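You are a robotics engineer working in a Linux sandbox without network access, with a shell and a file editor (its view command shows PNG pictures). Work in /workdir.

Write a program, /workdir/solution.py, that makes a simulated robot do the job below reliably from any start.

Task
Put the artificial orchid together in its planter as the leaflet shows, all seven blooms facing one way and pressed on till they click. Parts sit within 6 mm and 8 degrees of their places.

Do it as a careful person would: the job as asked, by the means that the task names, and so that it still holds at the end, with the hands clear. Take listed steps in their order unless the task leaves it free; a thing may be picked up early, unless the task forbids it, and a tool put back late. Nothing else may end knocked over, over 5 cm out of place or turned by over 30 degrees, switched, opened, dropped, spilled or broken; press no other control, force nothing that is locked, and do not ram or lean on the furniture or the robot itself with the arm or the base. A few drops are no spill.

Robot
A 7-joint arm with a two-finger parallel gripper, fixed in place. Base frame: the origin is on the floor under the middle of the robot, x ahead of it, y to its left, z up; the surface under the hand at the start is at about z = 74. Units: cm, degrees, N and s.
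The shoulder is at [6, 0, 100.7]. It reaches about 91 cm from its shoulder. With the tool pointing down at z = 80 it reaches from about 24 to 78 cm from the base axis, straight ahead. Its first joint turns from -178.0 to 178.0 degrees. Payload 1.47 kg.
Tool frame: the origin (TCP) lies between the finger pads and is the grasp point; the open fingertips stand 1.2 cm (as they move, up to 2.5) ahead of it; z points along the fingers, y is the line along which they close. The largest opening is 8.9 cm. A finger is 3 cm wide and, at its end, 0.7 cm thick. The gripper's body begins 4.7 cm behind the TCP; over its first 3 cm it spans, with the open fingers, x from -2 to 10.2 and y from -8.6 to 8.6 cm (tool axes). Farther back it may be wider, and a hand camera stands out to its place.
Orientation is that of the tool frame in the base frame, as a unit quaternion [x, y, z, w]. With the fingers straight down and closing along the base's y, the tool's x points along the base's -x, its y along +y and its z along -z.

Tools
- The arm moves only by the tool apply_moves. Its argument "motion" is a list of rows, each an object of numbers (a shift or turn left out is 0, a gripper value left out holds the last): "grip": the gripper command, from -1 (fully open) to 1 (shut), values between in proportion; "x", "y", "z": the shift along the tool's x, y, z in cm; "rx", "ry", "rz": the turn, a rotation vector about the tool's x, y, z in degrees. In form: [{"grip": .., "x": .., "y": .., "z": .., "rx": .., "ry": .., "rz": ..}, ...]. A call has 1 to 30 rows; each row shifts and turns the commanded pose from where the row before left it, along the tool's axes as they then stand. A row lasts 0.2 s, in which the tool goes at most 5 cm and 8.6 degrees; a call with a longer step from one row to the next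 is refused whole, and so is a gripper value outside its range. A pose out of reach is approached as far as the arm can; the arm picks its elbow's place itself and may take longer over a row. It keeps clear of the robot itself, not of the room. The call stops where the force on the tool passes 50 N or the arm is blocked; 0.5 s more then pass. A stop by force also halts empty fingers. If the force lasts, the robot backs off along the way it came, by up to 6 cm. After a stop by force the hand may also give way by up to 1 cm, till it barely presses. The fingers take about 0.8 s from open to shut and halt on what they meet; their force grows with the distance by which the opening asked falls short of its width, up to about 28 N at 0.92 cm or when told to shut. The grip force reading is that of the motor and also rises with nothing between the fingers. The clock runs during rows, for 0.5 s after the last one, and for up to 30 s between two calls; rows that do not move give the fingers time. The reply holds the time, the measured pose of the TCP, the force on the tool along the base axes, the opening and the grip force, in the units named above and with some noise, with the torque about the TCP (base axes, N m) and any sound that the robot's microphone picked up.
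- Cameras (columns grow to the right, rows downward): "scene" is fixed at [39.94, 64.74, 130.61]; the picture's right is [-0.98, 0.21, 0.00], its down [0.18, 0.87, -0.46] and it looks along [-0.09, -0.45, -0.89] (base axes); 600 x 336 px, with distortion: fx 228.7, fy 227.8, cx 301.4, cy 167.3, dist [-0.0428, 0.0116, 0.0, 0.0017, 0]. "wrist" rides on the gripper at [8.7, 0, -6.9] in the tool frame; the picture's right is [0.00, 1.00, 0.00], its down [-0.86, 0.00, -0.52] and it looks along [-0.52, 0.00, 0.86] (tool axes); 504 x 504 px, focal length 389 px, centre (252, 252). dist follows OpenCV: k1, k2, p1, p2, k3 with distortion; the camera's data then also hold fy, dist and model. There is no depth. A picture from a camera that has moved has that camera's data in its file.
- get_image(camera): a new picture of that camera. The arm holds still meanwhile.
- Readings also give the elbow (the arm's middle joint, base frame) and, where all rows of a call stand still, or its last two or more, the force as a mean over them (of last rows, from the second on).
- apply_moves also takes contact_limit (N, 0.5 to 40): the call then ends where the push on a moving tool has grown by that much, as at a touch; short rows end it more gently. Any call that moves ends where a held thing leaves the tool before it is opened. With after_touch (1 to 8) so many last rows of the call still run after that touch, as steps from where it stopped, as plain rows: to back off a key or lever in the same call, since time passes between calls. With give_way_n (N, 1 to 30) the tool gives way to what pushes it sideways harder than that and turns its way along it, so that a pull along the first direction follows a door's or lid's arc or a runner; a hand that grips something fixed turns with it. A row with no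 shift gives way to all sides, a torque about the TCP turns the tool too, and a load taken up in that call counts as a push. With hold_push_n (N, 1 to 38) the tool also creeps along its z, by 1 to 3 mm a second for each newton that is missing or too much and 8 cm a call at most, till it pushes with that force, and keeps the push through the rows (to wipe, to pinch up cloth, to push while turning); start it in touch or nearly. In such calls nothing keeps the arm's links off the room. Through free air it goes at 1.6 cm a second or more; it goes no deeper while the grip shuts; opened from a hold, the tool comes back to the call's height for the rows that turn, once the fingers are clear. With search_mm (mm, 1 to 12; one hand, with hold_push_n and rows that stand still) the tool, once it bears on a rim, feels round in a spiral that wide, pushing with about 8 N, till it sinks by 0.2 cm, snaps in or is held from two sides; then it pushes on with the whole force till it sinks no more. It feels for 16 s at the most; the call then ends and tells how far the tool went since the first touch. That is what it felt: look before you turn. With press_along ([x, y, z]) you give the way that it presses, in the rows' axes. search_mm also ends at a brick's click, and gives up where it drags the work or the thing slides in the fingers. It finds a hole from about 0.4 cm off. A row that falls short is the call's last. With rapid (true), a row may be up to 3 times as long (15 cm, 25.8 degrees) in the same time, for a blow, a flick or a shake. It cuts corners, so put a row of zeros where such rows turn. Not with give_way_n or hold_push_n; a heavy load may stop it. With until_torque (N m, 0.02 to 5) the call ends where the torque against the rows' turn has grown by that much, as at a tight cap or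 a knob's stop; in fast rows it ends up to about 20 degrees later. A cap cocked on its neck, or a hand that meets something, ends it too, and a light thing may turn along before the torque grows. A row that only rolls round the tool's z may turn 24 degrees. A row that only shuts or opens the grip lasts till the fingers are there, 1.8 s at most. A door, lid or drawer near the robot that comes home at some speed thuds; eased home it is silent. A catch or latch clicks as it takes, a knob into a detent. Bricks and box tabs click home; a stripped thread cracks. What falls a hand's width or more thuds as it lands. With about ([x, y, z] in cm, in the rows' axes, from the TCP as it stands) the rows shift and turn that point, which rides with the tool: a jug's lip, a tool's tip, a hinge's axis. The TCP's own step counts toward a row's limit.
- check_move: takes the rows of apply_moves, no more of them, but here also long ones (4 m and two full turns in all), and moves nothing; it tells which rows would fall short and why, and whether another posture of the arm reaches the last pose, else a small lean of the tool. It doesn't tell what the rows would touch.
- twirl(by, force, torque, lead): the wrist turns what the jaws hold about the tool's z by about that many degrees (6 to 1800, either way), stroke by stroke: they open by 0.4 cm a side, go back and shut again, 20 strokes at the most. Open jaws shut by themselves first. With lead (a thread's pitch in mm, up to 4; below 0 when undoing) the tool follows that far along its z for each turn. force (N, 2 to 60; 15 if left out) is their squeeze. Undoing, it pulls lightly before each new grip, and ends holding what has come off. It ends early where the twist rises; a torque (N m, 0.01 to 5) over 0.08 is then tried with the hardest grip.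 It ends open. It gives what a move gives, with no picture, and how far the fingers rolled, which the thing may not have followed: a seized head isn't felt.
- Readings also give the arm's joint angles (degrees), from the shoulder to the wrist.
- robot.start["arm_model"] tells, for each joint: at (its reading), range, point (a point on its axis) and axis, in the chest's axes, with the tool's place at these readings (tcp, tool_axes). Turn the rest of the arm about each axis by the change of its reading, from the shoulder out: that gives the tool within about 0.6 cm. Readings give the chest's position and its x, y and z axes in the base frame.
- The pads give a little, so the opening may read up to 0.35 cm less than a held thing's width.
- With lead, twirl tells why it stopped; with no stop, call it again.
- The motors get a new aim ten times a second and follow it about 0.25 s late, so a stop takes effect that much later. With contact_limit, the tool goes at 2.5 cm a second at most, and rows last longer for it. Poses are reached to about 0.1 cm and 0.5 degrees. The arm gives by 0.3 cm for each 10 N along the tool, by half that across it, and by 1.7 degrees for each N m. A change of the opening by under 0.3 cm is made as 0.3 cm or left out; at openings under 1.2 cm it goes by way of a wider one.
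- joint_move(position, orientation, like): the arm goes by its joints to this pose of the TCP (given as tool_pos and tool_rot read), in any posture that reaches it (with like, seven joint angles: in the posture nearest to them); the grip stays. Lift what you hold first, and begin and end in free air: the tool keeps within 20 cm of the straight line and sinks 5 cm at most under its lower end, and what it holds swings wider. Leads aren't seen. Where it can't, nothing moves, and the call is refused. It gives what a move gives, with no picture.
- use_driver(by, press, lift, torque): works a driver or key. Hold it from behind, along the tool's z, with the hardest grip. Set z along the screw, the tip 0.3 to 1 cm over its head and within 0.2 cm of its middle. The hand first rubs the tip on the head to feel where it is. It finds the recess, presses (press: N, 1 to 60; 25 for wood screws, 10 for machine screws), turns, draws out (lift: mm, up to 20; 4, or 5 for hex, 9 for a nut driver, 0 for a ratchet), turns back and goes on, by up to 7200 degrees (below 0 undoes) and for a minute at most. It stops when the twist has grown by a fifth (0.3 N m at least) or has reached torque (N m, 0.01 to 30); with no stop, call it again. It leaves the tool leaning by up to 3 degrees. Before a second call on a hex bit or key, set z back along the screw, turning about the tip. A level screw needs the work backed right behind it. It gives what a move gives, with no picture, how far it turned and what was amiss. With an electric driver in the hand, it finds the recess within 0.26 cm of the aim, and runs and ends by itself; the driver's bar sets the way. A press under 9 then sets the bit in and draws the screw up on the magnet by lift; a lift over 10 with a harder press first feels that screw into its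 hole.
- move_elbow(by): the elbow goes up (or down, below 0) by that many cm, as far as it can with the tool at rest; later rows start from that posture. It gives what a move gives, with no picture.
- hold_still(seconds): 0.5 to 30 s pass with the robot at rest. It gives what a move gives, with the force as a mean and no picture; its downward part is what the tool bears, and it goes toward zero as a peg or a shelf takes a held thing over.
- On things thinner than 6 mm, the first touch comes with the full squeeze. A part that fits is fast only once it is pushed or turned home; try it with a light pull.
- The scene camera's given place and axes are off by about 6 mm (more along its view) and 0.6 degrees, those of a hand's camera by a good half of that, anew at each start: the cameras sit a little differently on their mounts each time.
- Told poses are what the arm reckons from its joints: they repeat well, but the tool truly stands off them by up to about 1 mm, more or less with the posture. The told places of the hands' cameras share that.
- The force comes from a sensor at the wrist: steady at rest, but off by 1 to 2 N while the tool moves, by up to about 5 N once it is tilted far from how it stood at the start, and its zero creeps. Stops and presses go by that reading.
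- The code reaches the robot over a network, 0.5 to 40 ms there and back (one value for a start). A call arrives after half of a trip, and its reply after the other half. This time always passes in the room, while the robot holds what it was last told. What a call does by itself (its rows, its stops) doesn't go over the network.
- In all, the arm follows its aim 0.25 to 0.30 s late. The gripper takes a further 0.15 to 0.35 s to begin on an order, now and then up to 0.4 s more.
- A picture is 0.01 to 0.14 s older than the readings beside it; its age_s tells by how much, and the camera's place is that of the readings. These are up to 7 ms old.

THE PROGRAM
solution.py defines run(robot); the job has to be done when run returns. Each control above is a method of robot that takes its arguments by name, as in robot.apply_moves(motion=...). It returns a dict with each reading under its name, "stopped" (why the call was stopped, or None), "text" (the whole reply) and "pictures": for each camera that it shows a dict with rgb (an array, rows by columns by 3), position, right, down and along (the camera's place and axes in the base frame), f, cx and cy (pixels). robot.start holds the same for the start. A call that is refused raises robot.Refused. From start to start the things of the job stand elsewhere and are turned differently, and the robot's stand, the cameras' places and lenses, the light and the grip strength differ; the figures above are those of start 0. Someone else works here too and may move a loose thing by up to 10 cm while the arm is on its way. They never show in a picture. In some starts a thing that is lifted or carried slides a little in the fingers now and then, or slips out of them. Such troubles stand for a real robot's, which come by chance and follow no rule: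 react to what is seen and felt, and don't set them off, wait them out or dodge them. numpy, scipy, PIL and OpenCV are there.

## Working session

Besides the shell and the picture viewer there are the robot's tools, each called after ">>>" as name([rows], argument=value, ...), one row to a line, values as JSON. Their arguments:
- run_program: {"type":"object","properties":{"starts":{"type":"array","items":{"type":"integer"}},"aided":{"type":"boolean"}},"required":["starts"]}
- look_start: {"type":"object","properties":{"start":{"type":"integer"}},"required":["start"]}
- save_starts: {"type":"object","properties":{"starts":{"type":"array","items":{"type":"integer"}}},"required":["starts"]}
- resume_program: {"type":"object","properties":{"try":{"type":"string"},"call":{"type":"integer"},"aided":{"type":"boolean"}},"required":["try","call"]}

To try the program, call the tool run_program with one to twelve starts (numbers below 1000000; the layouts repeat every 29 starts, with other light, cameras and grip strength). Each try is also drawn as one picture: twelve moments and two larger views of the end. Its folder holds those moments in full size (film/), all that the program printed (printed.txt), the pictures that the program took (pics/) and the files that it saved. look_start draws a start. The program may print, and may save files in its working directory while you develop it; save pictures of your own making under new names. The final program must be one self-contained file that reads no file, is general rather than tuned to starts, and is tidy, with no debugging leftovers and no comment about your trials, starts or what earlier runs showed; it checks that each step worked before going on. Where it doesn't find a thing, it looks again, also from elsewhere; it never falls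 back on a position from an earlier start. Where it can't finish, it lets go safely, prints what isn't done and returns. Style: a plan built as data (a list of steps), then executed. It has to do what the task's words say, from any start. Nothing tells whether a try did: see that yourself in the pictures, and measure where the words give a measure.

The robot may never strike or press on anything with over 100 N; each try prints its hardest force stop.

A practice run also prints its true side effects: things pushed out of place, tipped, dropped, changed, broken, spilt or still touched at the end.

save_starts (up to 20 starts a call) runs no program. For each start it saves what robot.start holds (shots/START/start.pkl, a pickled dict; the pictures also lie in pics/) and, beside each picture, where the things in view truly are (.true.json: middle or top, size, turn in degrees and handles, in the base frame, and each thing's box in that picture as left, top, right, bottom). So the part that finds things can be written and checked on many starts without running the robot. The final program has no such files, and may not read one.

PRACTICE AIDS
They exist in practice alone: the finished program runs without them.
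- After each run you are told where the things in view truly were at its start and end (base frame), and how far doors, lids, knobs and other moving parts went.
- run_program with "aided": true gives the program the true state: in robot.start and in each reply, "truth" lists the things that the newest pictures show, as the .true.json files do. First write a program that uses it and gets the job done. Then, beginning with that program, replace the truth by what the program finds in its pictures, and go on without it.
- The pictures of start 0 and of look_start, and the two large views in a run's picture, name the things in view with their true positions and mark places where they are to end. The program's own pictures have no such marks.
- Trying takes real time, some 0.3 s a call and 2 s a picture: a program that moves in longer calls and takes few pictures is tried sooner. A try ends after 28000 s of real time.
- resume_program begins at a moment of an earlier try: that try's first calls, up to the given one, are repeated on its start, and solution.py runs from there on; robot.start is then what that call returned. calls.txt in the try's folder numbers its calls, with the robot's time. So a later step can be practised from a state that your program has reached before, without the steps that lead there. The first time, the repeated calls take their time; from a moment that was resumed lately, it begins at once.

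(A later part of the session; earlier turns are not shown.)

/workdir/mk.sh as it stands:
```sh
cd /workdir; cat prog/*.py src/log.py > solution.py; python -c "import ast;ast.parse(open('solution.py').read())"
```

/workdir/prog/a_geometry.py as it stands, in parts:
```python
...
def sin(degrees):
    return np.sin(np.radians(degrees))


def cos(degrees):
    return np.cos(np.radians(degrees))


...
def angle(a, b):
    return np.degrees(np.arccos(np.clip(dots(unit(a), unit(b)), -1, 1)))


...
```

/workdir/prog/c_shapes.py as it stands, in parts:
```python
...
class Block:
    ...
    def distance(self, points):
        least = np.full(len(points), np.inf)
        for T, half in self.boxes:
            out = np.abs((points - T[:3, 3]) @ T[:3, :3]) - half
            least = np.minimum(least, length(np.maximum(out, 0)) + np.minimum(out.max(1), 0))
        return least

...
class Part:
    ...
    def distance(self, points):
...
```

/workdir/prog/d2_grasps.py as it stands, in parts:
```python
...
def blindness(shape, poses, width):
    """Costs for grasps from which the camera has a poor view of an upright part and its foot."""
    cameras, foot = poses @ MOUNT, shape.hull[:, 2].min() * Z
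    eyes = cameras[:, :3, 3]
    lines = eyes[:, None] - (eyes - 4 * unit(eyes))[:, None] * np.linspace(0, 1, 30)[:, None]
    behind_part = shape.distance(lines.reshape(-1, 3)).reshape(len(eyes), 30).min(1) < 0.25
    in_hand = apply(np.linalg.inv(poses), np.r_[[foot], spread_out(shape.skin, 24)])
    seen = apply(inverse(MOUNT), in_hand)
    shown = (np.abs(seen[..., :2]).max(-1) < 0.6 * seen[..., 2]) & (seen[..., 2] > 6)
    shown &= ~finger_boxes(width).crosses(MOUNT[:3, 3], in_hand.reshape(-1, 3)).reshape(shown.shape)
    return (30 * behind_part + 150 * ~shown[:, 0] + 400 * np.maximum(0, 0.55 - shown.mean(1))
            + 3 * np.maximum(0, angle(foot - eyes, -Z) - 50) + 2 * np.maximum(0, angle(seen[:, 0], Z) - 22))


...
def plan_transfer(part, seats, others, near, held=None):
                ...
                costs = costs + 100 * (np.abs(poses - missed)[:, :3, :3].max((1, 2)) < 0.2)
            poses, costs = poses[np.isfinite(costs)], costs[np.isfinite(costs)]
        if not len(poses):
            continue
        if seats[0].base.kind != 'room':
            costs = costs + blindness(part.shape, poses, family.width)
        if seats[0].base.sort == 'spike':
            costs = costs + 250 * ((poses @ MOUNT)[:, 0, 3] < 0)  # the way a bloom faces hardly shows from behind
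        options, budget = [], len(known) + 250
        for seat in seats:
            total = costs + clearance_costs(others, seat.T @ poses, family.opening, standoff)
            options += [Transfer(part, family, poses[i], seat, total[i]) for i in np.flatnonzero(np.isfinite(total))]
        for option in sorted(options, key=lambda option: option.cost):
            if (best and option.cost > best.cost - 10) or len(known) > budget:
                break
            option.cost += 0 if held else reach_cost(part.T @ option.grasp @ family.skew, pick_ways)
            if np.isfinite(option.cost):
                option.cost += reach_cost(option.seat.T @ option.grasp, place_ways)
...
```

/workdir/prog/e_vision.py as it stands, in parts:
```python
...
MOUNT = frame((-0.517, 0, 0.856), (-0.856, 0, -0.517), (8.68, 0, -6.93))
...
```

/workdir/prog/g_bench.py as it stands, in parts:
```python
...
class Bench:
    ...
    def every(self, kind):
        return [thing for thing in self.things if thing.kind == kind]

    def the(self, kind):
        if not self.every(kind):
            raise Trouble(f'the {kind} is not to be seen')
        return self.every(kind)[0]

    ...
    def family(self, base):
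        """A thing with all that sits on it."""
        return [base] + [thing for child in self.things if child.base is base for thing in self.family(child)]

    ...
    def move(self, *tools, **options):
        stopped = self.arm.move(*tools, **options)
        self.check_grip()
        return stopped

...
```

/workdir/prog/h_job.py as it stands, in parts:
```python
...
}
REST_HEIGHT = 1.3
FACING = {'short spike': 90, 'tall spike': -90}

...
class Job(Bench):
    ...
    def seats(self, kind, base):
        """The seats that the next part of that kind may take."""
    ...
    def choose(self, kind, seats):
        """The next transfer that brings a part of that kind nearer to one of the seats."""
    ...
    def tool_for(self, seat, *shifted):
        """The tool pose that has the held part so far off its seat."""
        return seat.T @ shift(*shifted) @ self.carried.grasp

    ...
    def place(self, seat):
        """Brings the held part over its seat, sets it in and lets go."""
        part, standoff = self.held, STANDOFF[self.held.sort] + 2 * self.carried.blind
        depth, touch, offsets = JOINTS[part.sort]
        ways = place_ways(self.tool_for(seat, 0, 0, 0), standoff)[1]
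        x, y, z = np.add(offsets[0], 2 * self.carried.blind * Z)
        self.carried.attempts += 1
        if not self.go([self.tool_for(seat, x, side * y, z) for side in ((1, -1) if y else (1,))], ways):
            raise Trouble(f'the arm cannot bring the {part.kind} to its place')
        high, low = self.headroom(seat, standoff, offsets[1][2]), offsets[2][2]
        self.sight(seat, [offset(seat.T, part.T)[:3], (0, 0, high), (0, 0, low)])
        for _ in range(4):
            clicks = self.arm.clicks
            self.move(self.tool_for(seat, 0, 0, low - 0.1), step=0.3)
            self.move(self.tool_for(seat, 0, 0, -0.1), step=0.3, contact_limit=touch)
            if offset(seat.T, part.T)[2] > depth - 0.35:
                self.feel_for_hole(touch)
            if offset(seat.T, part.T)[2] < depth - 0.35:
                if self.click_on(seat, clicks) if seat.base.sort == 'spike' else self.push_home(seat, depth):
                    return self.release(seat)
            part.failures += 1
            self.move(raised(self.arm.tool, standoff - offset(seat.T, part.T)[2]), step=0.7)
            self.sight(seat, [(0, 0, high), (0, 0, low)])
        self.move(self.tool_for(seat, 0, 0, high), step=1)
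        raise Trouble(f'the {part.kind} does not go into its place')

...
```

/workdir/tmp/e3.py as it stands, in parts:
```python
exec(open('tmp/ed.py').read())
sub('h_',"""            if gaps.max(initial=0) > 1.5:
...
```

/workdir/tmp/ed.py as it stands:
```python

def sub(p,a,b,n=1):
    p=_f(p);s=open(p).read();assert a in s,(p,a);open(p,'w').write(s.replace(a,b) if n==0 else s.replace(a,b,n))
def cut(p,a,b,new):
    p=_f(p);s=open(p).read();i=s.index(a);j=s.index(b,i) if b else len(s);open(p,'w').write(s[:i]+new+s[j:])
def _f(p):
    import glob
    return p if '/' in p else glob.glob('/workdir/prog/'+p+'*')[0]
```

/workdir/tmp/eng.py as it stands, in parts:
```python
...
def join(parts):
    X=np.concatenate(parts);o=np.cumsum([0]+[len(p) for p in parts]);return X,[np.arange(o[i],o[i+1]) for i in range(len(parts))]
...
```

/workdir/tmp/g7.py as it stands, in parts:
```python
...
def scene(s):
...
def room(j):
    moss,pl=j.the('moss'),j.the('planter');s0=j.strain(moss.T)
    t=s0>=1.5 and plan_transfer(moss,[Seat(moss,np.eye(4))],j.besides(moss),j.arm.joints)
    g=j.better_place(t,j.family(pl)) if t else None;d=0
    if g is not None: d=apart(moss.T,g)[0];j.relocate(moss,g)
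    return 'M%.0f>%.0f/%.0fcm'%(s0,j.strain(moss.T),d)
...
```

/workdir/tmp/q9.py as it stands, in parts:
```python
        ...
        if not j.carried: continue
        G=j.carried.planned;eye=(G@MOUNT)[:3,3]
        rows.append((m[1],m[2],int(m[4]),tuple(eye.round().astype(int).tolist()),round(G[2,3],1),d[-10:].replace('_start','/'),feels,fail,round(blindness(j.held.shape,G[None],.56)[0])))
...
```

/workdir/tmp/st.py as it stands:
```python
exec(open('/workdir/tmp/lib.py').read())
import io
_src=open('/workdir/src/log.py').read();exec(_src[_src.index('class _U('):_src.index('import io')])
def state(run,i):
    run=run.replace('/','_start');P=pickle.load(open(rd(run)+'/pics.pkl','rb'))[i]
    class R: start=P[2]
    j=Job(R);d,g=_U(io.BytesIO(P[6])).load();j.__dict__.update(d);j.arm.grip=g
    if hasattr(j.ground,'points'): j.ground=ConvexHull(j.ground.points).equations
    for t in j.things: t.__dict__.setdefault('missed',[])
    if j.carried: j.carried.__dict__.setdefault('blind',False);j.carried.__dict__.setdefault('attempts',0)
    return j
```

```bash
cd /workdir && sed -i "s/G=j.carried.planned;/G=getattr(j.carried,'planned',j.carried.grasp);/" tmp/q9.py && python tmp/q9.py
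```

```text
short bend 0 (10, 0, 19) 12.1 36/40 ['0.22, -0.09, -2.38'] 0 30
short bend 0 (10, 0, 19) 12.1 42/53 ['0.21, 0.02, -2.38'] 0 0
short bend 0 (10, 0, 19) 12.1 48/98 ['-0.22, -0.17, 0.0', '-0.38, 0.52, 0.0', '-0.37, 0.48, 0.0', '-0.38, 0.45, 0.0', '0.43, -0.44, -2.38'] 1 0
short bend 15 (-10, 0, 17) 12.7 42/54 ['-0.04, 0.18, -2.4'] 0 0
short bend 15 (-10, 0, 17) 12.7 42/55 [] 0 0
short bend 15 (-10, 0, 18) 13.3 39/42 [] 0 0
short bend 15 (-10, 0, 18) 13.4 39/45 [] 0 0
short bend 15 (6, 0, 22) 12.7 42/53 ['-0.2, 0.0, -0.09'] 2 30
short bend 15 (7, 0, 22) 13.3 39/44 ['-0.25, 0.02, -0.09'] 0 30
short bend 30 (-12, 0, 11) 9.7 48/91 ['-0.14, -0.03, -2.39'] 0 0
short bend 45 (-12, 0, 8) 9.3 48/93 [] 0 9
short stem 30 (0, -3, 19) 9.0 48/99 ['0.04, 0.24, 0.01'] 0 76
short stem 30 (0, 12, 10) 8.4 41/48 [] 0 76
short stem 30 (0, 12, 10) 8.4 45/77 [] 0 76
short stem 30 (1, -3, 19) 8.4 41/47 ['-0.02, -0.13, 0.0'] 0 44
short stem 30 (1, -3, 19) 8.4 45/80 ['0.14, -0.26, 0.02'] 0 44
short stem 30 (1, -2, 19) 8.2 40/51 ['0.06, 0.09, -2.39'] 0 44
short stem 30 (1, -2, 19) 8.2 40/52 [] 0 44
short stem 30 (1, -2, 19) 8.2 41/51 [] 0 44
short stem 30 (3, -2, 19) 8.7 39/46 [] 0 0
short stem 30 (3, -2, 19) 8.7 41/46 [] 0 0
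short stem 30 (3, -2, 19) 8.7 41/50 ['0.03, 0.01, -2.2'] 0 0
short stem 30 (3, -2, 19) 8.7 45/82 ['0.2, -0.1, 0.01'] 0 0
short stem 30 (3, -2, 19) 8.7 45/83 ['-0.04, 0.07, -2.4'] 0 0
short stem 30 (3, -2, 19) 8.7 45/84 ['0.21, 0.19, 0.02'] 0 0
short stem 30 (3, -2, 19) 8.7 48/89 ['-0.03, -0.32, -0.01'] 0 0
short stem 30 (3, -2, 19) 8.7 48/95 ['-0.19, -0.14, 0.0', '0.43, -0.05, -2.38'] 0 0
short stem 30 (3, -2, 19) 8.7 48/96 ['-0.05, -0.04, -2.23'] 0 0
short stem 30 (3, -2, 19) 8.7 48/97 ['0.38, 0.19, 0.03'] 0 0
short stem 30 (3, -1, 19) 8.5 36/31 ['0.04, 0.07, -2.23'] 0 12
short stem 30 (3, -1, 19) 8.7 36/37 ['0.03, 0.0, -2.19'] 0 28
short stem 30 (3, -1, 19) 8.7 36/38 [] 0 0
short stem 30 (3, -1, 19) 8.5 36/39 [] 0 12
short stem 45 (6, 10, 7) 8.5 36/41 ['0.02, 0.01, -2.16'] 0 85
short stem 45 (6, 10, 7) 8.5 39/41 ['-0.06, -0.21, -2.39'] 0 86
short stem 45 (6, 10, 7) 8.5 40/48 ['0.13, 0.08, 0.02'] 0 86
short stem 45 (6, 11, 7) 8.5 42/56 [] 0 87
short stem 45 (6, 11, 7) 8.1 45/56 ['0.14, -0.14, -2.39'] 0 88
short stem 45 (6, 11, 7) 7.8 8/114 [] 0 92
short stem 60 (-1, 2, 19) 8.4 36/32 ['-0.03, -0.01, -2.24'] 0 30
short stem 60 (-1, 2, 19) 8.2 48/90 ['0.02, 0.03, -2.22'] 0 12
short stem 60 (-1, 2, 19) 8.2 48/94 ['-0.06, 0.14, -2.37'] 0 12
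short stem 60 (-1, 2, 20) 8.6 39/36 ['-0.06, 0.06, -2.24'] 0 12
short stem 60 (-1, 2, 20) 8.6 39/43 [] 0 12
short stem 60 (-1, 2, 20) 8.6 39/47 [] 0 12
short stem 60 (-1, 2, 20) 8.6 41/52 [] 0 12
tall bend 0 (-9, 0, 26) 18.6 39/42 ['-0.04, -0.05, -2.4'] 0 0
tall bend 0 (-9, 0, 26) 18.6 39/44 [] 0 0
tall bend 0 (-9, 0, 26) 18.6 39/45 [] 0 0
tall bend 0 (-9, 0, 26) 18.6 39/46 [] 0 0
tall bend 0 (-9, 0, 26) 18.6 41/46 [] 0 0
tall bend 0 (-9, 0, 26) 18.6 42/54 [] 0 0
tall bend 0 (-9, 0, 26) 18.6 42/55 [] 0 0
tall bend 0 (-9, 0, 26) 18.6 45/83 [] 0 0
tall bend 0 (-9, 0, 26) 18.6 45/84 [] 0 0
tall bend 0 (-9, 0, 26) 18.6 48/93 [] 0 0
tall bend 0 (-8, 0, 27) 19.6 42/53 [] 0 0
tall bend 0 (-8, 0, 27) 19.6 45/82 [] 0 0
tall bend 0 (-7, 0, 27) 19.6 48/91 [] 0 0
tall bend 15 (-11, 0, 21) 16.6 41/50 [] 0 12
tall bend 15 (-11, 0, 22) 18.0 36/40 [] 0 1
tall bend 15 (-11, 0, 22) 18.0 36/41 ['-0.25, 0.04, -0.01', '0.0, -0.22, 0.0', '0.06, -0.23, 0.0', '0.0, -0.18, -0.02', '0.06, -0.26, 0.0', '-0.03, -0.21, -0.01'] 2 1
tall bend 15 (-11, 0, 23) 18.1 39/36 [] 0 2
tall bend 15 (-11, 0, 23) 18.1 39/41 [] 0 2
tall bend 15 (-11, 0, 23) 18.1 40/51 [] 0 2
tall bend 15 (-11, 0, 23) 18.1 40/52 [] 0 2
tall bend 15 (-11, 0, 23) 18.1 41/51 [] 0 2
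tall bend 15 (-11, 0, 23) 18.1 41/52 [] 0 2
tall bend 15 (-11, 0, 23) 18.1 45/80 [] 0 2
tall bend 15 (-11, 0, 23) 18.1 48/94 ['0.0, -0.1, -2.39'] 0 2
tall bend 15 (-11, 0, 23) 18.1 48/98 [] 0 2
tall bend 15 (7, 0, 28) 18.9 48/99 ['0.58, -0.1, 0.0', '0.05, 0.56, 0.0', '0.41, -0.15, -2.39'] 1 0
tall bend 30 (-12, 0, 19) 17.2 39/47 ['-0.01, 0.11, 0.03'] 7 18
tall bend 30 (3, 0, 29) 18.6 48/95 ['-0.24, 0.1, -2.39'] 0 0
tall bend 30 (4, 0, 29) 18.3 36/37 ['0.27, 0.02, -2.39'] 0 30
tall bend 45 (0, 0, 29) 17.8 40/48 [] 0 30
tall bend 45 (0, 0, 29) 18.1 41/48 ['-0.11, -0.26, -0.01'] 0 30
tall bend 45 (0, 0, 29) 18.1 45/77 [] 0 30
tall bend 45 (1, 0, 29) 18.4 36/39 [] 0 30
tall bend 45 (1, 0, 29) 18.4 41/47 ['-0.22, 0.16, -2.39'] 0 30
tall bend 45 (1, 0, 29) 18.4 48/97 ['-0.07, -0.22, -2.4'] 0 30
tall stem 45 (-6, -11, 8) 8.9 36/32 ['-0.01, 0.02, -2.23'] 0 102
tall stem 45 (-6, -10, 8) 9.3 45/56 ['0.04, -0.16, -2.41'] 0 85
tall stem 45 (0, -12, 7) 8.7 36/38 ['-0.05, -0.09, 0.0'] 0 101
tall stem 45 (0, -12, 8) 8.8 42/56 ['-0.15, -0.4, -0.44', '0.25, 0.04, -0.03', '-0.2, -0.21, -0.03', '0.13, 0.16, -0.01', '0.29, 0.01, 0.0', '-0.4, 0.3, -0.48', '0.26, -0.12, -0.02', '-0.23, -0.29, -0.4', '0.17, 0.33, -0.72', '-0.28, -0.2, -0.55', '0.03, -0.21, -0.48', '-0.05, -0.05, -0.46', '0.16, 0.22, -0.67', '0.13, 0.19, -0.74'] 5 101
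tall stem 45 (0, -12, 8) 8.8 8/114 [] 0 101
tall stem 45 (0, -12, 8) 8.8 48/96 [] 0 101
tall stem 60 (0, -3, 20) 9.3 36/31 ['0.01, 0.06, -2.19'] 0 92
tall stem 60 (0, -3, 20) 9.4 39/43 ['0.01, -0.02, -2.26'] 0 108
tall stem 60 (1, -2, 19) 8.2 48/89 ['-0.05, -0.21, -2.38'] 0 76
tall stem 60 (1, -2, 19) 8.2 48/90 ['0.07, 0.09, -2.41'] 0 76
```

```bash
cd /workdir && cat > tmp/e4.py <<'E'
exec(open('tmp/ed.py').read())
sub('d2',"np.linspace(0, 1, 30)[:, None]\n    behind_part = shape.distance(lines.reshape(-1, 3)).reshape(len(eyes), 30)","np.linspace(0, 1, 50)[:, None]\n    behind_part = shape.distance(lines.reshape(-1, 3)).reshape(len(eyes), 50)")
sub('d2',"""        options, budget = [], len(known) + 250
""","""        if family.name == 'bend':
            costs = costs + 130 * ((poses @ MOUNT)[:, 0, 3] > 2)  # from there a spike's branch hides all of its stem
        options, budget = [], len(known) + 250
""")
sub('h_',"""        for _ in range(4):
            clicks = self.arm.clicks
            self.move(self.tool_for(seat, 0, 0, low - 0.1), step=0.3)
            self.move(self.tool_for(seat, 0, 0, -0.1), step=0.3, contact_limit=touch)
""","""        for aim in AIMS[part.sort]:
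            clicks = self.arm.clicks
            self.move(self.tool_for(seat, *aim, low - 0.1), step=0.3)
            self.move(self.tool_for(seat, *aim, -0.1), step=0.3, contact_limit=touch)
""")
sub('h_',"REST_HEIGHT = 1.3\n","""AIMS = {sort: [(0, 0)] * 2 + [(size * cos(azimuth), size * sin(azimuth)) for azimuth in (0, 120, 240)]
        for sort, size in (('moss', 0.1), ('leaf', 0.2), ('spike', 0.45), ('bloom', 0.1))}  # for each try at a seat
REST_HEIGHT = 1.3
""")
E
python tmp/e4.py; cat > tmp/g8.py <<'E'
exec(open('/workdir/tmp/g7.py').read().split("if __name__")[0])
for s in map(int,sys.argv[1:]):
    j=scene(s);moss=j.the('moss');out=[]
    for kind in ('long leaf','short leaf'):
        for p in j.every(kind): p.seat=j.seats(kind,moss)[0];p.T=p.seat.T
    room(j)
    for kind,n in (('short spike',3),('tall spike',0)):
        for _ in range(3):
            S=j.seats(kind,moss);b=j.choose(kind,S);p=b.part
            out.append('%s %s%.0f %s c%.0f%s'%(kind[0],b.family.name,angle(b.grasp[:3,2],-Z),(b.grasp@MOUNT)[:3,3].round().astype(int),b.cost,'' if b.seat in S else '*'))
            p.seat=b.seat;p.T=p.seat.T
            if b.seat in S: break
        for bl in j.every('bloom')[:n]: bl.seat=j.seats('bloom',p)[0];bl.T=bl.seat.T
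    print(s,' | '.join(out),flush=True)
E
export OMP_NUM_THREADS=1; (timeout 560 python tmp/g8.py $(seq 29 2 57) > tmp/o1.txt 2>&1 &); timeout 560 python tmp/g8.py $(seq 30 2 57) > tmp/o2.txt 2>&1; sleep 15; cat tmp/o1.txt tmp/o2.txt | sort -n
```

```text
29 s stem60 [-1  2 19] c124 | t stem30 [  0 -13  10] c206
30 s stem30 [ 1 -3 19] c227 | t stem60 [ 1 -2 19] c255* | t bend0 [-9  0 26] c17
31 s stem30 [ 3 -2 19] c115 | t stem60 [ 1 -2 19] c213
32 s stem60 [-1  2 19] c179 | t stem60 [ 1 -2 19] c229
33 s bend30 [-12   0  11] c109 | t bend0 [-9  0 26] c33
34 s stem30 [ 1 -3 19] c165 | t bend15 [-11   0  23] c26
35 s bend45 [-12   0   8] c71 | t bend0 [-9  0 26] c18
36 s stem30 [ 3 -2 19] c185 | t bend15 [-10   0  23] c37
37 s stem30 [ 3 -2 19] c221 | t bend30 [-12   0  19] c124
38 s stem30 [ 3 -2 19] c130 | t stem45 [  0 -12   8] c209
39 s stem30 [ 3 -2 19] c179 | t bend45 [ 1  0 29] c135
40 s stem30 [ 1 -3 19] c228* | s bend15 [-10   0  16] c18 | t bend15 [-11   0  23] c31
41 s stem30 [ 0 -3 19] c190 | t bend15 [-11   0  23] c25
42 s stem30 [ 3 -2 19] c100 | t bend0 [-9  0 26] c8
43 s stem60 [-1  2 19] c127 | t stem60 [ 1 -2 19] c197
44 s stem30 [ 3 -2 19] c109 | t bend0 [-9  0 26] c12
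45 s stem30 [ 3 -2 19] c130 | t bend0 [-9  0 26] c8
46 s stem30 [ 3 -2 19] c124 | t bend0 [-9  0 26] c14
47 s stem30 [ 1 -3 19] c144 | t bend45 [ 1  0 29] c119
48 s stem30 [ 0 12 10] c214 | t bend45 [ 1  0 29] c140
49 s stem60 [-2  3 19] c185 | t stem60 [ 1 -2 19] c246
50 s stem30 [ 3 -2 19] c112 | t bend15 [-11   0  21] c93
51 s stem30 [ 0 12 10] c179 | t bend15 [-11   0  23] c47
52 s stem60 [-1  2 19] c158 | t bend15 [-11   0  23] c42
53 s stem30 [ 3 -2 19] c87 | t bend0 [-8  0 27] c12
54 s stem30 [ 3 -2 19] c85 | t bend0 [-9  0 26] c9
55 s stem30 [ 3 -2 19] c88 | t bend0 [-9  0 26] c9
56 s stem45 [ 6 11  7] c245 | t stem45 [  0 -12   8] c228
57 s stem60 [-1  2 19] c127 | t bend30 [-12   0  19] c175
```

```bash
cd /workdir && sh mk.sh && rm -rf tmp/bak/prog_050 && cp -r prog tmp/bak/prog_050
```

```text
(no output)
```

>>> run_program(starts=[100,101,102,103,104,105,106,107,108,109,110,121], aided=true)

```text
start 100: the program ran to its end; ended at 1096 s after 788 calls; force stops 0; side effects: none; picture: runs/050_start100/film.png
truly, at the start (base frame, cm): stone planter middle [57.7, 3.1, 77.5], turned -70.0 degrees; moss block middle [36.1, 9.5, 76.0], turned 124.0 degrees; long leaf middle [65.7, 39.6, 75.3], turned -97.0 degrees; long leaf middle [52.2, 28.6, 78.7], turned 90.0 degrees; short leaf middle [36.9, -13.1, 78.2], turned 176.0 degrees; short leaf middle [38.5, 40.0, 75.2], turned -120.0 degrees; short flower spike middle [54.6, -31.4, 82.7], turned -95.0 degrees; tall flower spike middle [60.2, -31.6, 86.7], turned -95.0 degrees; orchid bloom middle [40.3, -18.5, 78.5], turned -76.0 degrees; orchid bloom middle [41.9, -25.1, 78.5], turned -76.0 degrees; orchid bloom middle [43.6, -31.7, 78.5], turned -76.0 degrees; orchid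 bloom middle [45.3, -38.3, 78.5], turned -76.0 degrees; orchid bloom middle [34.5, -23.5, 78.5], turned -76.0 degrees; orchid bloom middle [36.2, -30.1, 78.5], turned -76.0 degrees; orchid bloom middle [37.8, -36.7, 78.5], turned -76.0 degrees; leaf block middle [48.5, 24.5, 75.5], turned -90.0 degrees
truly, at the end (base frame, cm): stone planter middle [57.7, 3.1, 77.5], turned -70.0 degrees; moss block middle [57.7, 3.1, 80.4], turned -70.0 degrees; long leaf middle [53.5, 15.0, 84.2], turned 110.0 degrees; long leaf middle [61.9, -8.9, 84.2], turned -70.0 degrees; short leaf middle [62.9, 4.9, 84.2], turned 20.0 degrees; short leaf middle [52.6, 1.2, 84.2], turned -160.0 degrees; short flower spike middle [53.9, 13.4, 88.2], turned -70.0 degrees; tall flower spike middle [60.3, -5.0, 92.2], turned -71.0 degrees; orchid bloom middle [60.4, -6.9, 105.0], turned -70.0 degrees; orchid bloom middle [53.3, 13.9, 97.2], turned -70.0 degrees; orchid bloom middle [62.2, -11.7, 102.6], turned -71.0 degrees; orchid bloom middle [58.7, -1.9, 104.9], turned -71.0 degrees; orchid bloom middle [55.1, 8.9, 97.3], turned -71.0 degrees; orchid bloom middle [56.9, 3.3, 103.0], turned -71.0 degrees; orchid bloom middle [51.6, 18.8, 95.3], turned -70.0 degrees; bloom peg block middle [39.0, -28.0, 75.9], turned -75.0 degrees
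Looking again: the bloom is not where it was.
The orchid is put together.

start 101: the program ran to its end; ended at 1056 s after 789 calls; force stops 0; side effects: none; picture: runs/050_start101/film.png
truly, at the start (base frame, cm): stone planter middle [43.9, 50.9, 77.5], turned -45.0 degrees; moss block middle [36.1, 36.8, 76.0], turned 180.0 degrees; long leaf middle [39.6, 68.6, 75.3], turned 137.0 degrees; long leaf middle [20.6, 66.1, 78.7], turned 128.0 degrees; short leaf middle [53.6, 57.6, 75.2], turned 81.0 degrees; short leaf middle [22.3, 44.7, 75.2], turned 146.0 degrees; short flower spike middle [64.4, 32.5, 82.7], turned -45.0 degrees; tall flower spike middle [68.1, 36.6, 86.7], turned -45.0 degrees; orchid bloom middle [49.0, 27.9, 78.5], turned -30.0 degrees; orchid bloom middle [54.9, 24.5, 78.5], turned -30.0 degrees; orchid bloom middle [60.8, 21.0, 78.5], turned -30.0 degrees; orchid bloom middle [66.6, 17.6, 78.5], turned -30.0 degrees; orchid bloom middle [48.5, 20.3, 78.5], turned -30.0 degrees; orchid bloom middle [54.4, 16.9, 78.5], turned -30.0 degrees; orchid bloom middle [60.3, 13.4, 78.5], turned -30.0 degrees; bloom peg block middle [56.1, 19.7, 75.9], turned -30.0 degrees
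truly, at the end (base frame, cm): stone planter middle [40.8, 49.2, 77.5], turned -41.0 degrees; moss block middle [40.8, 49.2, 80.4], turned 139.0 degrees; long leaf middle [50.3, 40.9, 84.2], turned -41.0 degrees; long leaf middle [31.2, 57.4, 84.2], turned 139.0 degrees; short leaf middle [44.3, 53.3, 84.2], turned 49.0 degrees; short leaf middle [37.2, 45.1, 84.2], turned -131.0 degrees; short flower spike middle [32.3, 56.3, 88.2], turned -41.0 degrees; tall flower spike middle [47.1, 43.6, 92.2], turned -41.0 degrees; orchid bloom middle [27.7, 59.9, 95.3], turned -41.0 degrees; orchid bloom middle [40.2, 49.2, 103.0], turned -40.0 degrees; orchid bloom middle [44.3, 45.6, 105.0], turned -41.0 degrees; orchid bloom middle [48.3, 42.2, 105.0], turned -41.0 degrees; orchid bloom middle [35.6, 53.1, 97.3], turned -41.0 degrees; orchid bloom middle [31.6, 56.5, 97.2], turned -41.0 degrees; orchid bloom middle [52.2, 38.8, 102.6], turned -41.0 degrees; leaf block middle [20.2, 60.5, 75.5], turned -52.0 degrees
The orchid is put together.

start 102: the program ran to its end; ended at 1459 s after 1019 calls; force stops 0; side effects: none; picture: runs/050_start102/film.png
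truly, at the start (base frame, cm): stone planter middle [57.9, 4.4, 77.5], turned 9.0 degrees; moss block middle [33.3, -5.2, 76.0], turned 97.0 degrees; long leaf middle [56.4, 37.8, 75.3], turned -141.0 degrees; long leaf middle [56.9, 22.8, 78.7], turned 82.0 degrees; short leaf middle [32.2, 23.6, 75.2], turned 9.0 degrees; short leaf middle [47.7, 41.1, 78.2], turned 103.0 degrees; short flower spike middle [58.0, -21.7, 82.7], turned -78.0 degrees; tall flower spike middle [63.4, -20.2, 86.7], turned -78.0 degrees; orchid bloom middle [47.7, -22.2, 78.5], turned -91.0 degrees; orchid bloom middle [47.7, -29.0, 78.5], turned -91.0 degrees; orchid bloom middle [47.6, -35.8, 78.5], turned -91.0 degrees; orchid bloom middle [47.5, -42.6, 78.5], turned -91.0 degrees; orchid bloom middle [40.9, -25.5, 78.5], turned -91.0 degrees; orchid bloom middle [40.8, -32.3, 78.5], turned -91.0 degrees; orchid bloom middle [40.7, -39.1, 78.5], turned -91.0 degrees; leaf block middle [52.7, 19.3, 75.5], turned -98.0 degrees
truly, at the end (base frame, cm): stone planter middle [54.7, 3.0, 77.5], turned 10.0 degrees; moss block middle [54.7, 2.9, 80.4], turned 10.0 degrees; long leaf middle [67.2, 5.1, 84.2], turned 10.0 degrees; long leaf middle [42.3, 0.7, 84.2], turned -170.0 degrees; short leaf middle [53.8, 8.3, 84.2], turned 100.0 degrees; short leaf middle [55.7, -2.4, 84.2], turned -80.0 degrees; short flower spike middle [65.6, 5.0, 88.2], turned -170.0 degrees; tall flower spike middle [46.4, 1.6, 92.2], turned -170.0 degrees; orchid bloom middle [66.2, 5.5, 97.2], turned -171.0 degrees; orchid bloom middle [44.5, 1.6, 105.0], turned -169.0 degrees; orchid bloom middle [39.5, 0.7, 102.6], turned -172.0 degrees; orchid bloom middle [49.8, 2.5, 105.0], turned -170.0 degrees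; orchid bloom middle [61.0, 4.6, 97.3], turned -170.0 degrees; orchid bloom middle [55.1, 3.4, 103.0], turned -170.0 degrees; orchid bloom middle [71.3, 6.3, 95.3], turned -170.0 degrees; leaf block middle [52.7, 19.3, 75.5], turned -98.0 degrees
Looking again: the bloom slipped out of the hand.
Looking again: the bloom is not where it was.
Looking again: the bloom is not where it was.
The orchid is put together.

start 103: the program ran to its end; ended at 941 s after 707 calls; force stops 0; side effects: none; picture: runs/050_start103/film.png
truly, at the start (base frame, cm): stone planter middle [48.1, -2.6, 77.5], turned -85.0 degrees; moss block middle [32.8, 0.0, 76.0], turned -94.0 degrees; long leaf middle [48.1, 10.5, 75.3], turned 171.0 degrees; long leaf middle [70.9, 23.1, 75.3], turned 164.0 degrees; short leaf middle [49.3, 37.2, 75.2], turned -144.0 degrees; short leaf middle [29.5, 11.9, 75.2], turned -94.0 degrees; short flower spike middle [52.8, -34.1, 82.7], turned -84.0 degrees; tall flower spike middle [58.3, -33.2, 86.7], turned -84.0 degrees; orchid bloom middle [38.9, -21.3, 78.5], turned -89.0 degrees; orchid bloom middle [39.0, -28.1, 78.5], turned -89.0 degrees; orchid bloom middle [39.2, -34.9, 78.5], turned -89.0 degrees; orchid bloom middle [39.3, -41.7, 78.5], turned -89.0 degrees; orchid bloom middle [32.2, -24.8, 78.5], turned -89.0 degrees; orchid bloom middle [32.3, -31.6, 78.5], turned -89.0 degrees; orchid bloom middle [32.5, -38.4, 78.5], turned -89.0 degrees; bloom peg block middle [35.6, -31.5, 75.9], turned -89.0 degrees
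truly, at the end (base frame, cm): stone planter middle [48.1, -2.6, 77.5], turned -85.0 degrees; moss block middle [48.1, -2.6, 80.4], turned -85.0 degrees; long leaf middle [46.9, 9.9, 84.2], turned 95.0 degrees; long leaf middle [49.2, -15.2, 84.2], turned -85.0 degrees; short leaf middle [42.6, -3.1, 84.2], turned -175.0 degrees; short leaf middle [53.5, -2.1, 84.2], turned 5.0 degrees; short flower spike middle [47.0, 8.3, 88.2], turned -85.0 degrees; tall flower spike middle [48.8, -11.1, 92.2], turned -85.0 degrees; orchid bloom middle [46.2, 14.1, 95.3], turned -84.0 degrees; orchid bloom middle [47.7, -2.2, 103.0], turned -84.0 degrees; orchid bloom middle [48.2, -7.6, 105.0], turned -85.0 degrees; orchid bloom middle [48.7, -12.9, 105.0], turned -85.0 degrees; orchid bloom middle [47.2, 3.7, 97.3], turned -85.0 degrees; orchid bloom middle [46.7, 9.0, 97.2], turned -85.0 degrees; orchid bloom middle [49.2, -18.0, 102.6], turned -85.0 degrees; leaf block middle [43.5, 24.5, 75.5], turned -90.0 degrees
The orchid is put together.

start 104: the program ran to its end; ended at 1024 s after 759 calls; force stops 0; side effects: none; picture: runs/050_start104/film.png
truly, at the start (base frame, cm): stone planter middle [57.2, 2.1, 77.5], turned 14.0 degrees; moss block middle [38.5, 3.8, 76.0], turned 96.0 degrees; long leaf middle [62.4, 10.2, 75.3], turned -176.0 degrees; long leaf middle [57.0, 44.2, 75.3], turned 49.0 degrees; short leaf middle [31.0, 43.3, 75.2], turned 123.0 degrees; short leaf middle [48.2, 12.5, 75.2], turned 137.0 degrees; short flower spike middle [58.6, -27.1, 82.7], turned -83.0 degrees; tall flower spike middle [64.1, -26.2, 86.7], turned -83.0 degrees; orchid bloom middle [44.4, -14.8, 78.5], turned -94.0 degrees; orchid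 bloom middle [43.9, -21.6, 78.5], turned -94.0 degrees; orchid bloom middle [43.5, -28.4, 78.5], turned -94.0 degrees; orchid bloom middle [43.0, -35.2, 78.5], turned -94.0 degrees; orchid bloom middle [37.4, -17.7, 78.5], turned -94.0 degrees; orchid bloom middle [36.9, -24.5, 78.5], turned -94.0 degrees; orchid bloom middle [36.5, -31.3, 78.5], turned -94.0 degrees; bloom peg block middle [40.2, -24.8, 75.9], turned -94.0 degrees
truly, at the end (base frame, cm): stone planter middle [53.9, 0.6, 77.5], turned 14.0 degrees; moss block middle [54.0, 0.5, 80.4], turned -166.0 degrees; long leaf middle [66.2, 3.6, 84.2], turned 14.0 degrees; long leaf middle [41.7, -2.6, 84.2], turned -166.0 degrees; short leaf middle [52.6, 5.8, 84.2], turned 104.0 degrees; short leaf middle [55.3, -4.7, 84.2], turned -76.0 degrees; short flower spike middle [64.6, 3.4, 88.2], turned -166.0 degrees; tall flower spike middle [45.8, -1.5, 92.2], turned -166.0 degrees; orchid bloom middle [65.2, 3.8, 97.2], turned -166.0 degrees; orchid bloom middle [38.9, -3.0, 102.6], turned -165.0 degrees; orchid bloom middle [49.1, -0.4, 105.0], turned -166.0 degrees; orchid bloom middle [43.9, -1.7, 105.0], turned -166.0 degrees; orchid bloom middle [70.2, 5.1, 95.3], turned -166.0 degrees; orchid bloom middle [60.1, 2.5, 97.3], turned -165.0 degrees; orchid bloom middle [54.3, 0.9, 103.0], turned -166.0 degrees; leaf block middle [48.5, 29.5, 75.5], turned -90.0 degrees
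The orchid is put together.

start 105: the program ran to its end; ended at 926 s after 699 calls; force stops 0; side effects: none; picture: runs/050_start105/film.png
truly, at the start (base frame, cm): stone planter middle [43.2, 33.8, 77.5], turned -38.0 degrees; moss block middle [34.8, 21.6, 76.0], turned 159.0 degrees; long leaf middle [13.3, 59.7, 75.3], turned -89.0 degrees; short leaf middle [40.4, 52.4, 75.2], turned 138.0 degrees; short leaf middle [20.5, 39.0, 75.2], turned -152.0 degrees; short flower spike middle [70.8, 14.3, 82.7], turned -56.0 degrees; tall flower spike middle [75.3, 17.7, 86.7], turned -56.0 degrees; orchid bloom middle [53.9, 18.5, 78.5], turned -41.0 degrees; orchid bloom middle [59.1, 14.1, 78.5], turned -41.0 degrees; orchid bloom middle [64.2, 9.6, 78.5], turned -41.0 degrees; orchid bloom middle [69.4, 5.2, 78.5], turned -41.0 degrees; orchid bloom middle [52.1, 11.1, 78.5], turned -41.0 degrees; orchid bloom middle [57.2, 6.7, 78.5], turned -41.0 degrees; orchid bloom middle [62.4, 2.3, 78.5], turned -41.0 degrees; bloom peg block middle [59.4, 9.2, 75.9], turned -41.0 degrees
truly, at the end (base frame, cm): stone planter middle [48.1, 35.9, 77.5], turned -37.0 degrees; moss block middle [48.1, 35.9, 80.4], turned -37.0 degrees; long leaf middle [58.3, 28.4, 84.2], turned -37.0 degrees; long leaf middle [38.0, 43.5, 84.2], turned 143.0 degrees; short leaf middle [51.3, 40.3, 84.2], turned 53.0 degrees; short leaf middle [44.9, 31.5, 84.2], turned -127.0 degrees; short flower spike middle [39.2, 42.5, 88.2], turned -37.0 degrees; tall flower spike middle [54.9, 30.8, 92.2], turned -37.0 degrees; orchid bloom middle [34.4, 45.7, 95.3], turned -36.0 degrees; orchid bloom middle [47.6, 36.0, 103.0], turned -37.0 degrees; orchid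 bloom middle [51.9, 32.7, 105.0], turned -37.0 degrees; orchid bloom middle [56.2, 29.5, 105.0], turned -37.0 degrees; orchid bloom middle [42.8, 39.5, 97.3], turned -37.0 degrees; orchid bloom middle [38.5, 42.7, 97.2], turned -36.0 degrees; orchid bloom middle [60.3, 26.5, 102.6], turned -37.0 degrees; bloom peg block middle [59.1, 9.3, 75.9], turned -41.0 degrees
The orchid is put together.

start 106: the program ran to its end; ended at 929 s after 702 calls; force stops 0; side effects: none; picture: runs/050_start106/film.png
truly, at the start (base frame, cm): stone planter middle [46.9, 28.8, 77.5], turned -43.0 degrees; moss block middle [38.8, 20.3, 76.0], turned -36.0 degrees; long leaf middle [39.0, 64.4, 75.3], turned 159.0 degrees; long leaf middle [19.9, 51.9, 78.7], turned 158.0 degrees; short leaf middle [19.0, 44.3, 78.8], turned 158.0 degrees; short leaf middle [48.6, 42.7, 75.2], turned -167.0 degrees; short flower spike middle [77.7, 13.8, 82.7], turned -45.0 degrees; tall flower spike middle [81.4, 17.9, 86.7], turned -45.0 degrees; orchid bloom middle [62.3, 17.7, 78.5], turned -64.0 degrees; orchid bloom middle [65.3, 11.6, 78.5], turned -64.0 degrees; orchid bloom middle [68.3, 5.5, 78.5], turned -64.0 degrees; orchid bloom middle [71.3, -0.6, 78.5], turned -64.0 degrees; orchid bloom middle [57.7, 11.6, 78.5], turned -64.0 degrees; orchid bloom middle [60.7, 5.5, 78.5], turned -64.0 degrees; orchid bloom middle [63.7, -0.6, 78.5], turned -64.0 degrees; bloom peg block middle [63.7, 7.0, 75.9], turned -64.0 degrees
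truly, at the end (base frame, cm): stone planter middle [39.9, 32.1, 77.5], turned -44.0 degrees; moss block middle [39.9, 32.1, 80.4], turned 136.0 degrees; long leaf middle [49.0, 23.4, 84.2], turned -44.0 degrees; long leaf middle [30.7, 40.8, 84.2], turned 136.0 degrees; short leaf middle [36.2, 28.1, 84.2], turned -134.0 degrees; short leaf middle [43.7, 36.0, 84.2], turned 46.0 degrees; short flower spike middle [31.9, 39.7, 88.2], turned -44.0 degrees; tall flower spike middle [46.0, 26.2, 92.2], turned -44.0 degrees; orchid bloom middle [50.9, 21.3, 102.6], turned -44.0 degrees; orchid bloom middle [39.4, 32.2, 103.0], turned -43.0 degrees; orchid bloom middle [43.3, 28.5, 105.0], turned -43.0 degrees; orchid bloom middle [47.2, 24.8, 105.0], turned -43.0 degrees; orchid bloom middle [27.5, 43.5, 95.3], turned -42.0 degrees; orchid bloom middle [35.1, 36.3, 97.3], turned -43.0 degrees; orchid bloom middle [31.2, 40.0, 97.2], turned -43.0 degrees; leaflet middle [70.3, 49.8, 87.3], turned -41.0 degrees
The orchid is put together.

start 107: the program ran to its end; ended at 1223 s after 889 calls; force stops 0; side effects: none; picture: runs/050_start107/film.png
truly, at the start (base frame, cm): stone planter middle [59.6, 41.4, 77.5], turned -120.0 degrees; moss block middle [46.0, 26.4, 76.0], turned 94.0 degrees; long leaf middle [44.2, 78.2, 75.3], turned -29.0 degrees; long leaf middle [42.5, 57.2, 78.7], turned 140.0 degrees; short leaf middle [36.0, 53.3, 75.2], turned -100.0 degrees; short leaf middle [26.1, 41.0, 75.2], turned 56.0 degrees; short flower spike middle [81.1, 19.8, 82.7], turned -61.0 degrees; tall flower spike middle [85.9, 22.7, 86.7], turned -61.0 degrees; orchid bloom middle [63.2, 20.7, 78.5], turned -51.0 degrees; orchid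 bloom middle [67.5, 15.5, 78.5], turned -51.0 degrees; orchid bloom middle [71.8, 10.2, 78.5], turned -51.0 degrees; orchid bloom middle [76.1, 5.0, 78.5], turned -51.0 degrees; orchid bloom middle [60.1, 13.8, 78.5], turned -51.0 degrees; orchid bloom middle [64.4, 8.6, 78.5], turned -51.0 degrees; orchid bloom middle [68.7, 3.3, 78.5], turned -51.0 degrees; bloom peg block middle [66.9, 10.6, 75.9], turned -51.0 degrees
truly, at the end (base frame, cm): stone planter middle [46.3, 28.2, 77.5], turned -120.0 degrees; moss block middle [46.3, 28.3, 80.4], turned 60.0 degrees; long leaf middle [40.1, 17.3, 84.2], turned -120.0 degrees; long leaf middle [52.6, 39.2, 84.2], turned 60.0 degrees; short leaf middle [51.1, 25.6, 84.2], turned -30.0 degrees; short leaf middle [41.6, 31.0, 84.2], turned 150.0 degrees; short flower spike middle [51.7, 37.9, 88.2], turned -120.0 degrees; tall flower spike middle [42.0, 21.1, 92.2], turned -120.0 degrees; orchid bloom middle [51.7, 38.7, 97.2], turned -120.0 degrees; orchid bloom middle [38.1, 15.2, 102.6], turned -119.0 degrees; orchid bloom middle [43.2, 24.3, 104.9], turned -120.0 degrees; orchid bloom middle [40.6, 19.7, 105.0], turned -119.0 degrees; orchid bloom middle [54.3, 43.2, 95.3], turned -120.0 degrees; orchid bloom middle [49.1, 34.1, 97.3], turned -120.0 degrees; orchid bloom middle [46.0, 29.0, 103.0], turned -120.0 degrees; leaf block middle [43.2, 51.7, 75.5], turned -40.0 degrees
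Looking again: the fingers met something beside the long leaf.
Looking again: the short leaf slipped out of the hand.
The orchid is put together.

start 108: the program ran to its end; ended at 1073 s after 811 calls; force stops 0; side effects: none; picture: runs/050_start108/film.png
truly, at the start (base frame, cm): stone planter middle [43.1, 38.7, 77.5], turned -44.0 degrees; moss block middle [33.1, 26.8, 76.0], turned -83.0 degrees; long leaf middle [38.0, 65.6, 75.3], turned -23.0 degrees; long leaf middle [48.7, 52.7, 75.3], turned -13.0 degrees; short leaf middle [7.1, 60.6, 75.2], turned 53.0 degrees; short leaf middle [22.9, 53.9, 76.8], turned -84.0 degrees; short flower spike middle [66.0, 22.4, 82.7], turned -53.0 degrees; tall flower spike middle [70.3, 26.0, 86.7], turned -53.0 degrees; orchid bloom middle [46.5, 16.2, 78.5], turned -25.0 degrees; orchid bloom middle [52.7, 13.2, 78.5], turned -25.0 degrees; orchid bloom middle [58.8, 10.3, 78.5], turned -25.0 degrees; orchid bloom middle [65.0, 7.4, 78.5], turned -25.0 degrees; orchid bloom middle [46.7, 8.6, 78.5], turned -25.0 degrees; orchid bloom middle [52.8, 5.6, 78.5], turned -25.0 degrees; orchid bloom middle [59.0, 2.7, 78.5], turned -25.0 degrees; leaf block middle [24.1, 51.6, 75.5], turned -45.0 degrees
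truly, at the end (base frame, cm): stone planter middle [43.1, 38.7, 77.5], turned -44.0 degrees; moss block middle [43.1, 38.7, 80.4], turned 136.0 degrees; long leaf middle [52.1, 29.9, 84.2], turned -44.0 degrees; long leaf middle [34.0, 47.5, 84.2], turned 136.0 degrees; short leaf middle [39.3, 34.8, 84.2], turned -134.0 degrees; short leaf middle [46.9, 42.6, 84.2], turned 46.0 degrees; short flower spike middle [35.1, 46.4, 88.2], turned -44.0 degrees; tall flower spike middle [49.2, 32.8, 92.2], turned -44.0 degrees; orchid bloom middle [38.3, 42.9, 97.3], turned -44.0 degrees; orchid bloom middle [54.1, 27.9, 102.6], turned -45.0 degrees; orchid bloom middle [46.6, 35.1, 105.0], turned -44.0 degrees; orchid bloom middle [50.4, 31.4, 105.0], turned -45.0 degrees; orchid bloom middle [30.8, 50.2, 95.3], turned -44.0 degrees; orchid bloom middle [34.5, 46.6, 97.2], turned -44.0 degrees; orchid bloom middle [42.7, 38.9, 103.0], turned -44.0 degrees; bloom peg block middle [54.2, 8.6, 75.9], turned -25.0 degrees
Looking again: the moss is not where it was.
The orchid is put together.

start 109: the program ran to its end; ended at 1015 s after 774 calls; force stops 0; side effects: none; picture: runs/050_start109/film.png
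truly, at the start (base frame, cm): stone planter middle [47.7, 36.6, 77.5], turned -140.0 degrees; moss block middle [49.0, 22.3, 76.0], turned -132.0 degrees; long leaf middle [37.0, 70.6, 75.3], turned -85.0 degrees; long leaf middle [43.5, 48.4, 75.3], turned -147.0 degrees; short leaf middle [35.2, 24.8, 75.2], turned -68.0 degrees; short leaf middle [16.2, 51.1, 75.2], turned -91.0 degrees; short flower spike middle [70.7, 15.8, 82.7], turned -41.0 degrees; tall flower spike middle [74.1, 20.2, 86.7], turned -41.0 degrees; orchid bloom middle [58.0, 16.9, 78.5], turned -47.0 degrees; orchid bloom middle [62.6, 11.9, 78.5], turned -47.0 degrees; orchid bloom middle [67.3, 7.0, 78.5], turned -47.0 degrees; orchid bloom middle [72.0, 2.0, 78.5], turned -47.0 degrees; orchid bloom middle [55.4, 9.7, 78.5], turned -47.0 degrees; orchid bloom middle [60.0, 4.8, 78.5], turned -47.0 degrees; orchid bloom middle [64.7, -0.2, 78.5], turned -47.0 degrees
truly, at the end (base frame, cm): stone planter middle [47.5, 26.4, 77.5], turned -130.0 degrees; moss block middle [47.5, 26.5, 80.4], turned -130.0 degrees; long leaf middle [55.5, 36.2, 84.2], turned 50.0 degrees; long leaf middle [39.4, 16.7, 84.2], turned -130.0 degrees; short leaf middle [51.7, 23.0, 84.2], turned -40.0 degrees; short leaf middle [43.3, 30.0, 84.2], turned 140.0 degrees; short flower spike middle [54.5, 35.0, 88.2], turned -130.0 degrees; tall flower spike middle [42.1, 20.0, 92.2], turned -129.0 degrees; orchid bloom middle [40.7, 18.7, 105.0], turned -130.0 degrees; orchid bloom middle [54.7, 35.7, 97.2], turned -130.0 degrees; orchid bloom middle [37.5, 14.7, 102.6], turned -129.0 degrees; orchid bloom middle [44.1, 22.8, 105.0], turned -130.0 degrees; orchid bloom middle [51.3, 31.6, 97.3], turned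 -129.0 degrees; orchid bloom middle [58.0, 39.7, 95.3], turned -130.0 degrees; orchid bloom middle [47.6, 27.0, 103.0], turned -130.0 degrees; leaf block middle [23.7, 48.8, 75.5], turned -47.0 degrees
The orchid is put together.

start 110: the program ran to its end; ended at 1122 s after 810 calls; force stops 0; side effects: none; picture: runs/050_start110/film.png
truly, at the start (base frame, cm): stone planter middle [44.0, 39.4, 77.5], turned -134.0 degrees; moss block middle [23.6, 32.8, 76.0], turned -11.0 degrees; long leaf middle [22.3, 75.0, 75.3], turned -156.0 degrees; long leaf middle [37.1, 53.3, 75.3], turned -155.0 degrees; short leaf middle [4.6, 44.6, 75.2], turned 31.0 degrees; short leaf middle [20.0, 51.9, 75.2], turned -150.0 degrees; short flower spike middle [67.1, 23.4, 82.7], turned -36.0 degrees; tall flower spike middle [70.2, 28.1, 86.7], turned -36.0 degrees; orchid bloom middle [45.3, 27.9, 78.5], turned -41.0 degrees; orchid bloom middle [50.5, 23.5, 78.5], turned -41.0 degrees; orchid bloom middle [55.6, 19.0, 78.5], turned -41.0 degrees; orchid bloom middle [60.7, 14.5, 78.5], turned -41.0 degrees; orchid bloom middle [43.4, 20.5, 78.5], turned -41.0 degrees; orchid bloom middle [48.6, 16.1, 78.5], turned -41.0 degrees; orchid bloom middle [53.7, 11.6, 78.5], turned -41.0 degrees; bloom peg block middle [50.7, 18.6, 75.9], turned -41.0 degrees
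truly, at the end (base frame, cm): stone planter middle [37.0, 37.5, 77.5], turned -135.0 degrees; moss block middle [37.0, 37.6, 80.4], turned -135.0 degrees; long leaf middle [45.9, 46.5, 84.2], turned 45.0 degrees; long leaf middle [28.1, 28.6, 84.2], turned -135.0 degrees; short leaf middle [33.2, 41.4, 84.2], turned 135.0 degrees; short leaf middle [40.9, 33.8, 84.2], turned -45.0 degrees; short flower spike middle [44.8, 45.5, 88.2], turned -135.0 degrees; tall flower spike middle [31.1, 31.6, 92.2], turned -135.0 degrees; orchid bloom middle [29.7, 30.4, 105.0], turned -134.0 degrees; orchid bloom middle [37.2, 38.0, 103.0], turned -135.0 degrees; orchid bloom middle [26.0, 26.8, 102.6], turned -134.0 degrees; orchid bloom middle [33.4, 34.2, 105.0], turned -135.0 degrees; orchid bloom middle [41.3, 42.4, 97.3], turned -135.0 degrees; orchid bloom middle [45.0, 46.1, 97.2], turned -135.0 degrees; orchid bloom middle [48.7, 49.8, 95.3], turned -135.0 degrees; leaf block middle [19.8, 62.7, 75.5], turned -46.0 degrees
The orchid is put together.

start 121: the program ran to its end; ended at 1235 s after 867 calls; force stops 0; side effects: none; picture: runs/050_start121/film.png
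truly, at the start (base frame, cm): stone planter middle [59.4, 0.8, 77.5], turned 84.0 degrees; moss block middle [39.1, -5.7, 76.0], turned 45.0 degrees; long leaf middle [59.6, 23.6, 78.7], turned 90.0 degrees; long leaf middle [80.1, 18.0, 78.6], turned 2.0 degrees; short leaf middle [46.6, 22.8, 76.9], turned -55.0 degrees; short leaf middle [45.1, 6.6, 78.1], turned -112.0 degrees; short flower spike middle [59.7, -36.2, 82.7], turned -86.0 degrees; tall flower spike middle [65.2, -35.5, 86.7], turned -86.0 degrees; orchid bloom middle [51.2, -27.6, 78.5], turned -94.0 degrees; orchid bloom middle [50.7, -34.4, 78.5], turned -94.0 degrees; orchid bloom middle [50.2, -41.2, 78.5], turned -94.0 degrees; orchid bloom middle [49.7, -47.9, 78.5], turned -94.0 degrees; orchid bloom middle [44.2, -30.5, 78.5], turned -94.0 degrees; orchid bloom middle [43.7, -37.3, 78.5], turned -94.0 degrees; orchid bloom middle [43.2, -44.1, 78.5], turned -94.0 degrees; bloom peg block middle [47.0, -37.5, 75.9], turned -94.0 degrees
truly, at the end (base frame, cm): stone planter middle [59.4, 0.8, 77.5], turned 84.0 degrees; moss block middle [59.3, 0.8, 80.4], turned 84.0 degrees; long leaf middle [57.9, -11.8, 84.2], turned -96.0 degrees; long leaf middle [60.7, 13.3, 84.2], turned 84.0 degrees; short leaf middle [53.9, 1.4, 84.2], turned 174.0 degrees; short leaf middle [64.7, 0.2, 84.2], turned -6.0 degrees; short flower spike middle [60.4, 11.8, 88.2], turned -96.0 degrees; tall flower spike middle [58.3, -7.6, 92.2], turned -96.0 degrees; orchid bloom middle [59.6, 7.2, 97.3], turned -96.0 degrees; orchid bloom middle [59.1, 1.3, 103.0], turned -96.0 degrees; orchid bloom middle [58.5, -4.1, 105.0], turned -96.0 degrees; orchid bloom middle [57.9, -9.4, 105.0], turned -97.0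 degrees; orchid bloom middle [60.8, 17.6, 95.3], turned -96.0 degrees; orchid bloom middle [60.2, 12.5, 97.2], turned -96.0 degrees; orchid bloom middle [57.3, -14.5, 102.6], turned -97.0 degrees; bloom peg block middle [46.9, -37.6, 75.9], turned -94.0 degrees
Looking again: the short leaf slipped out of the hand.
The orchid is put together.
```

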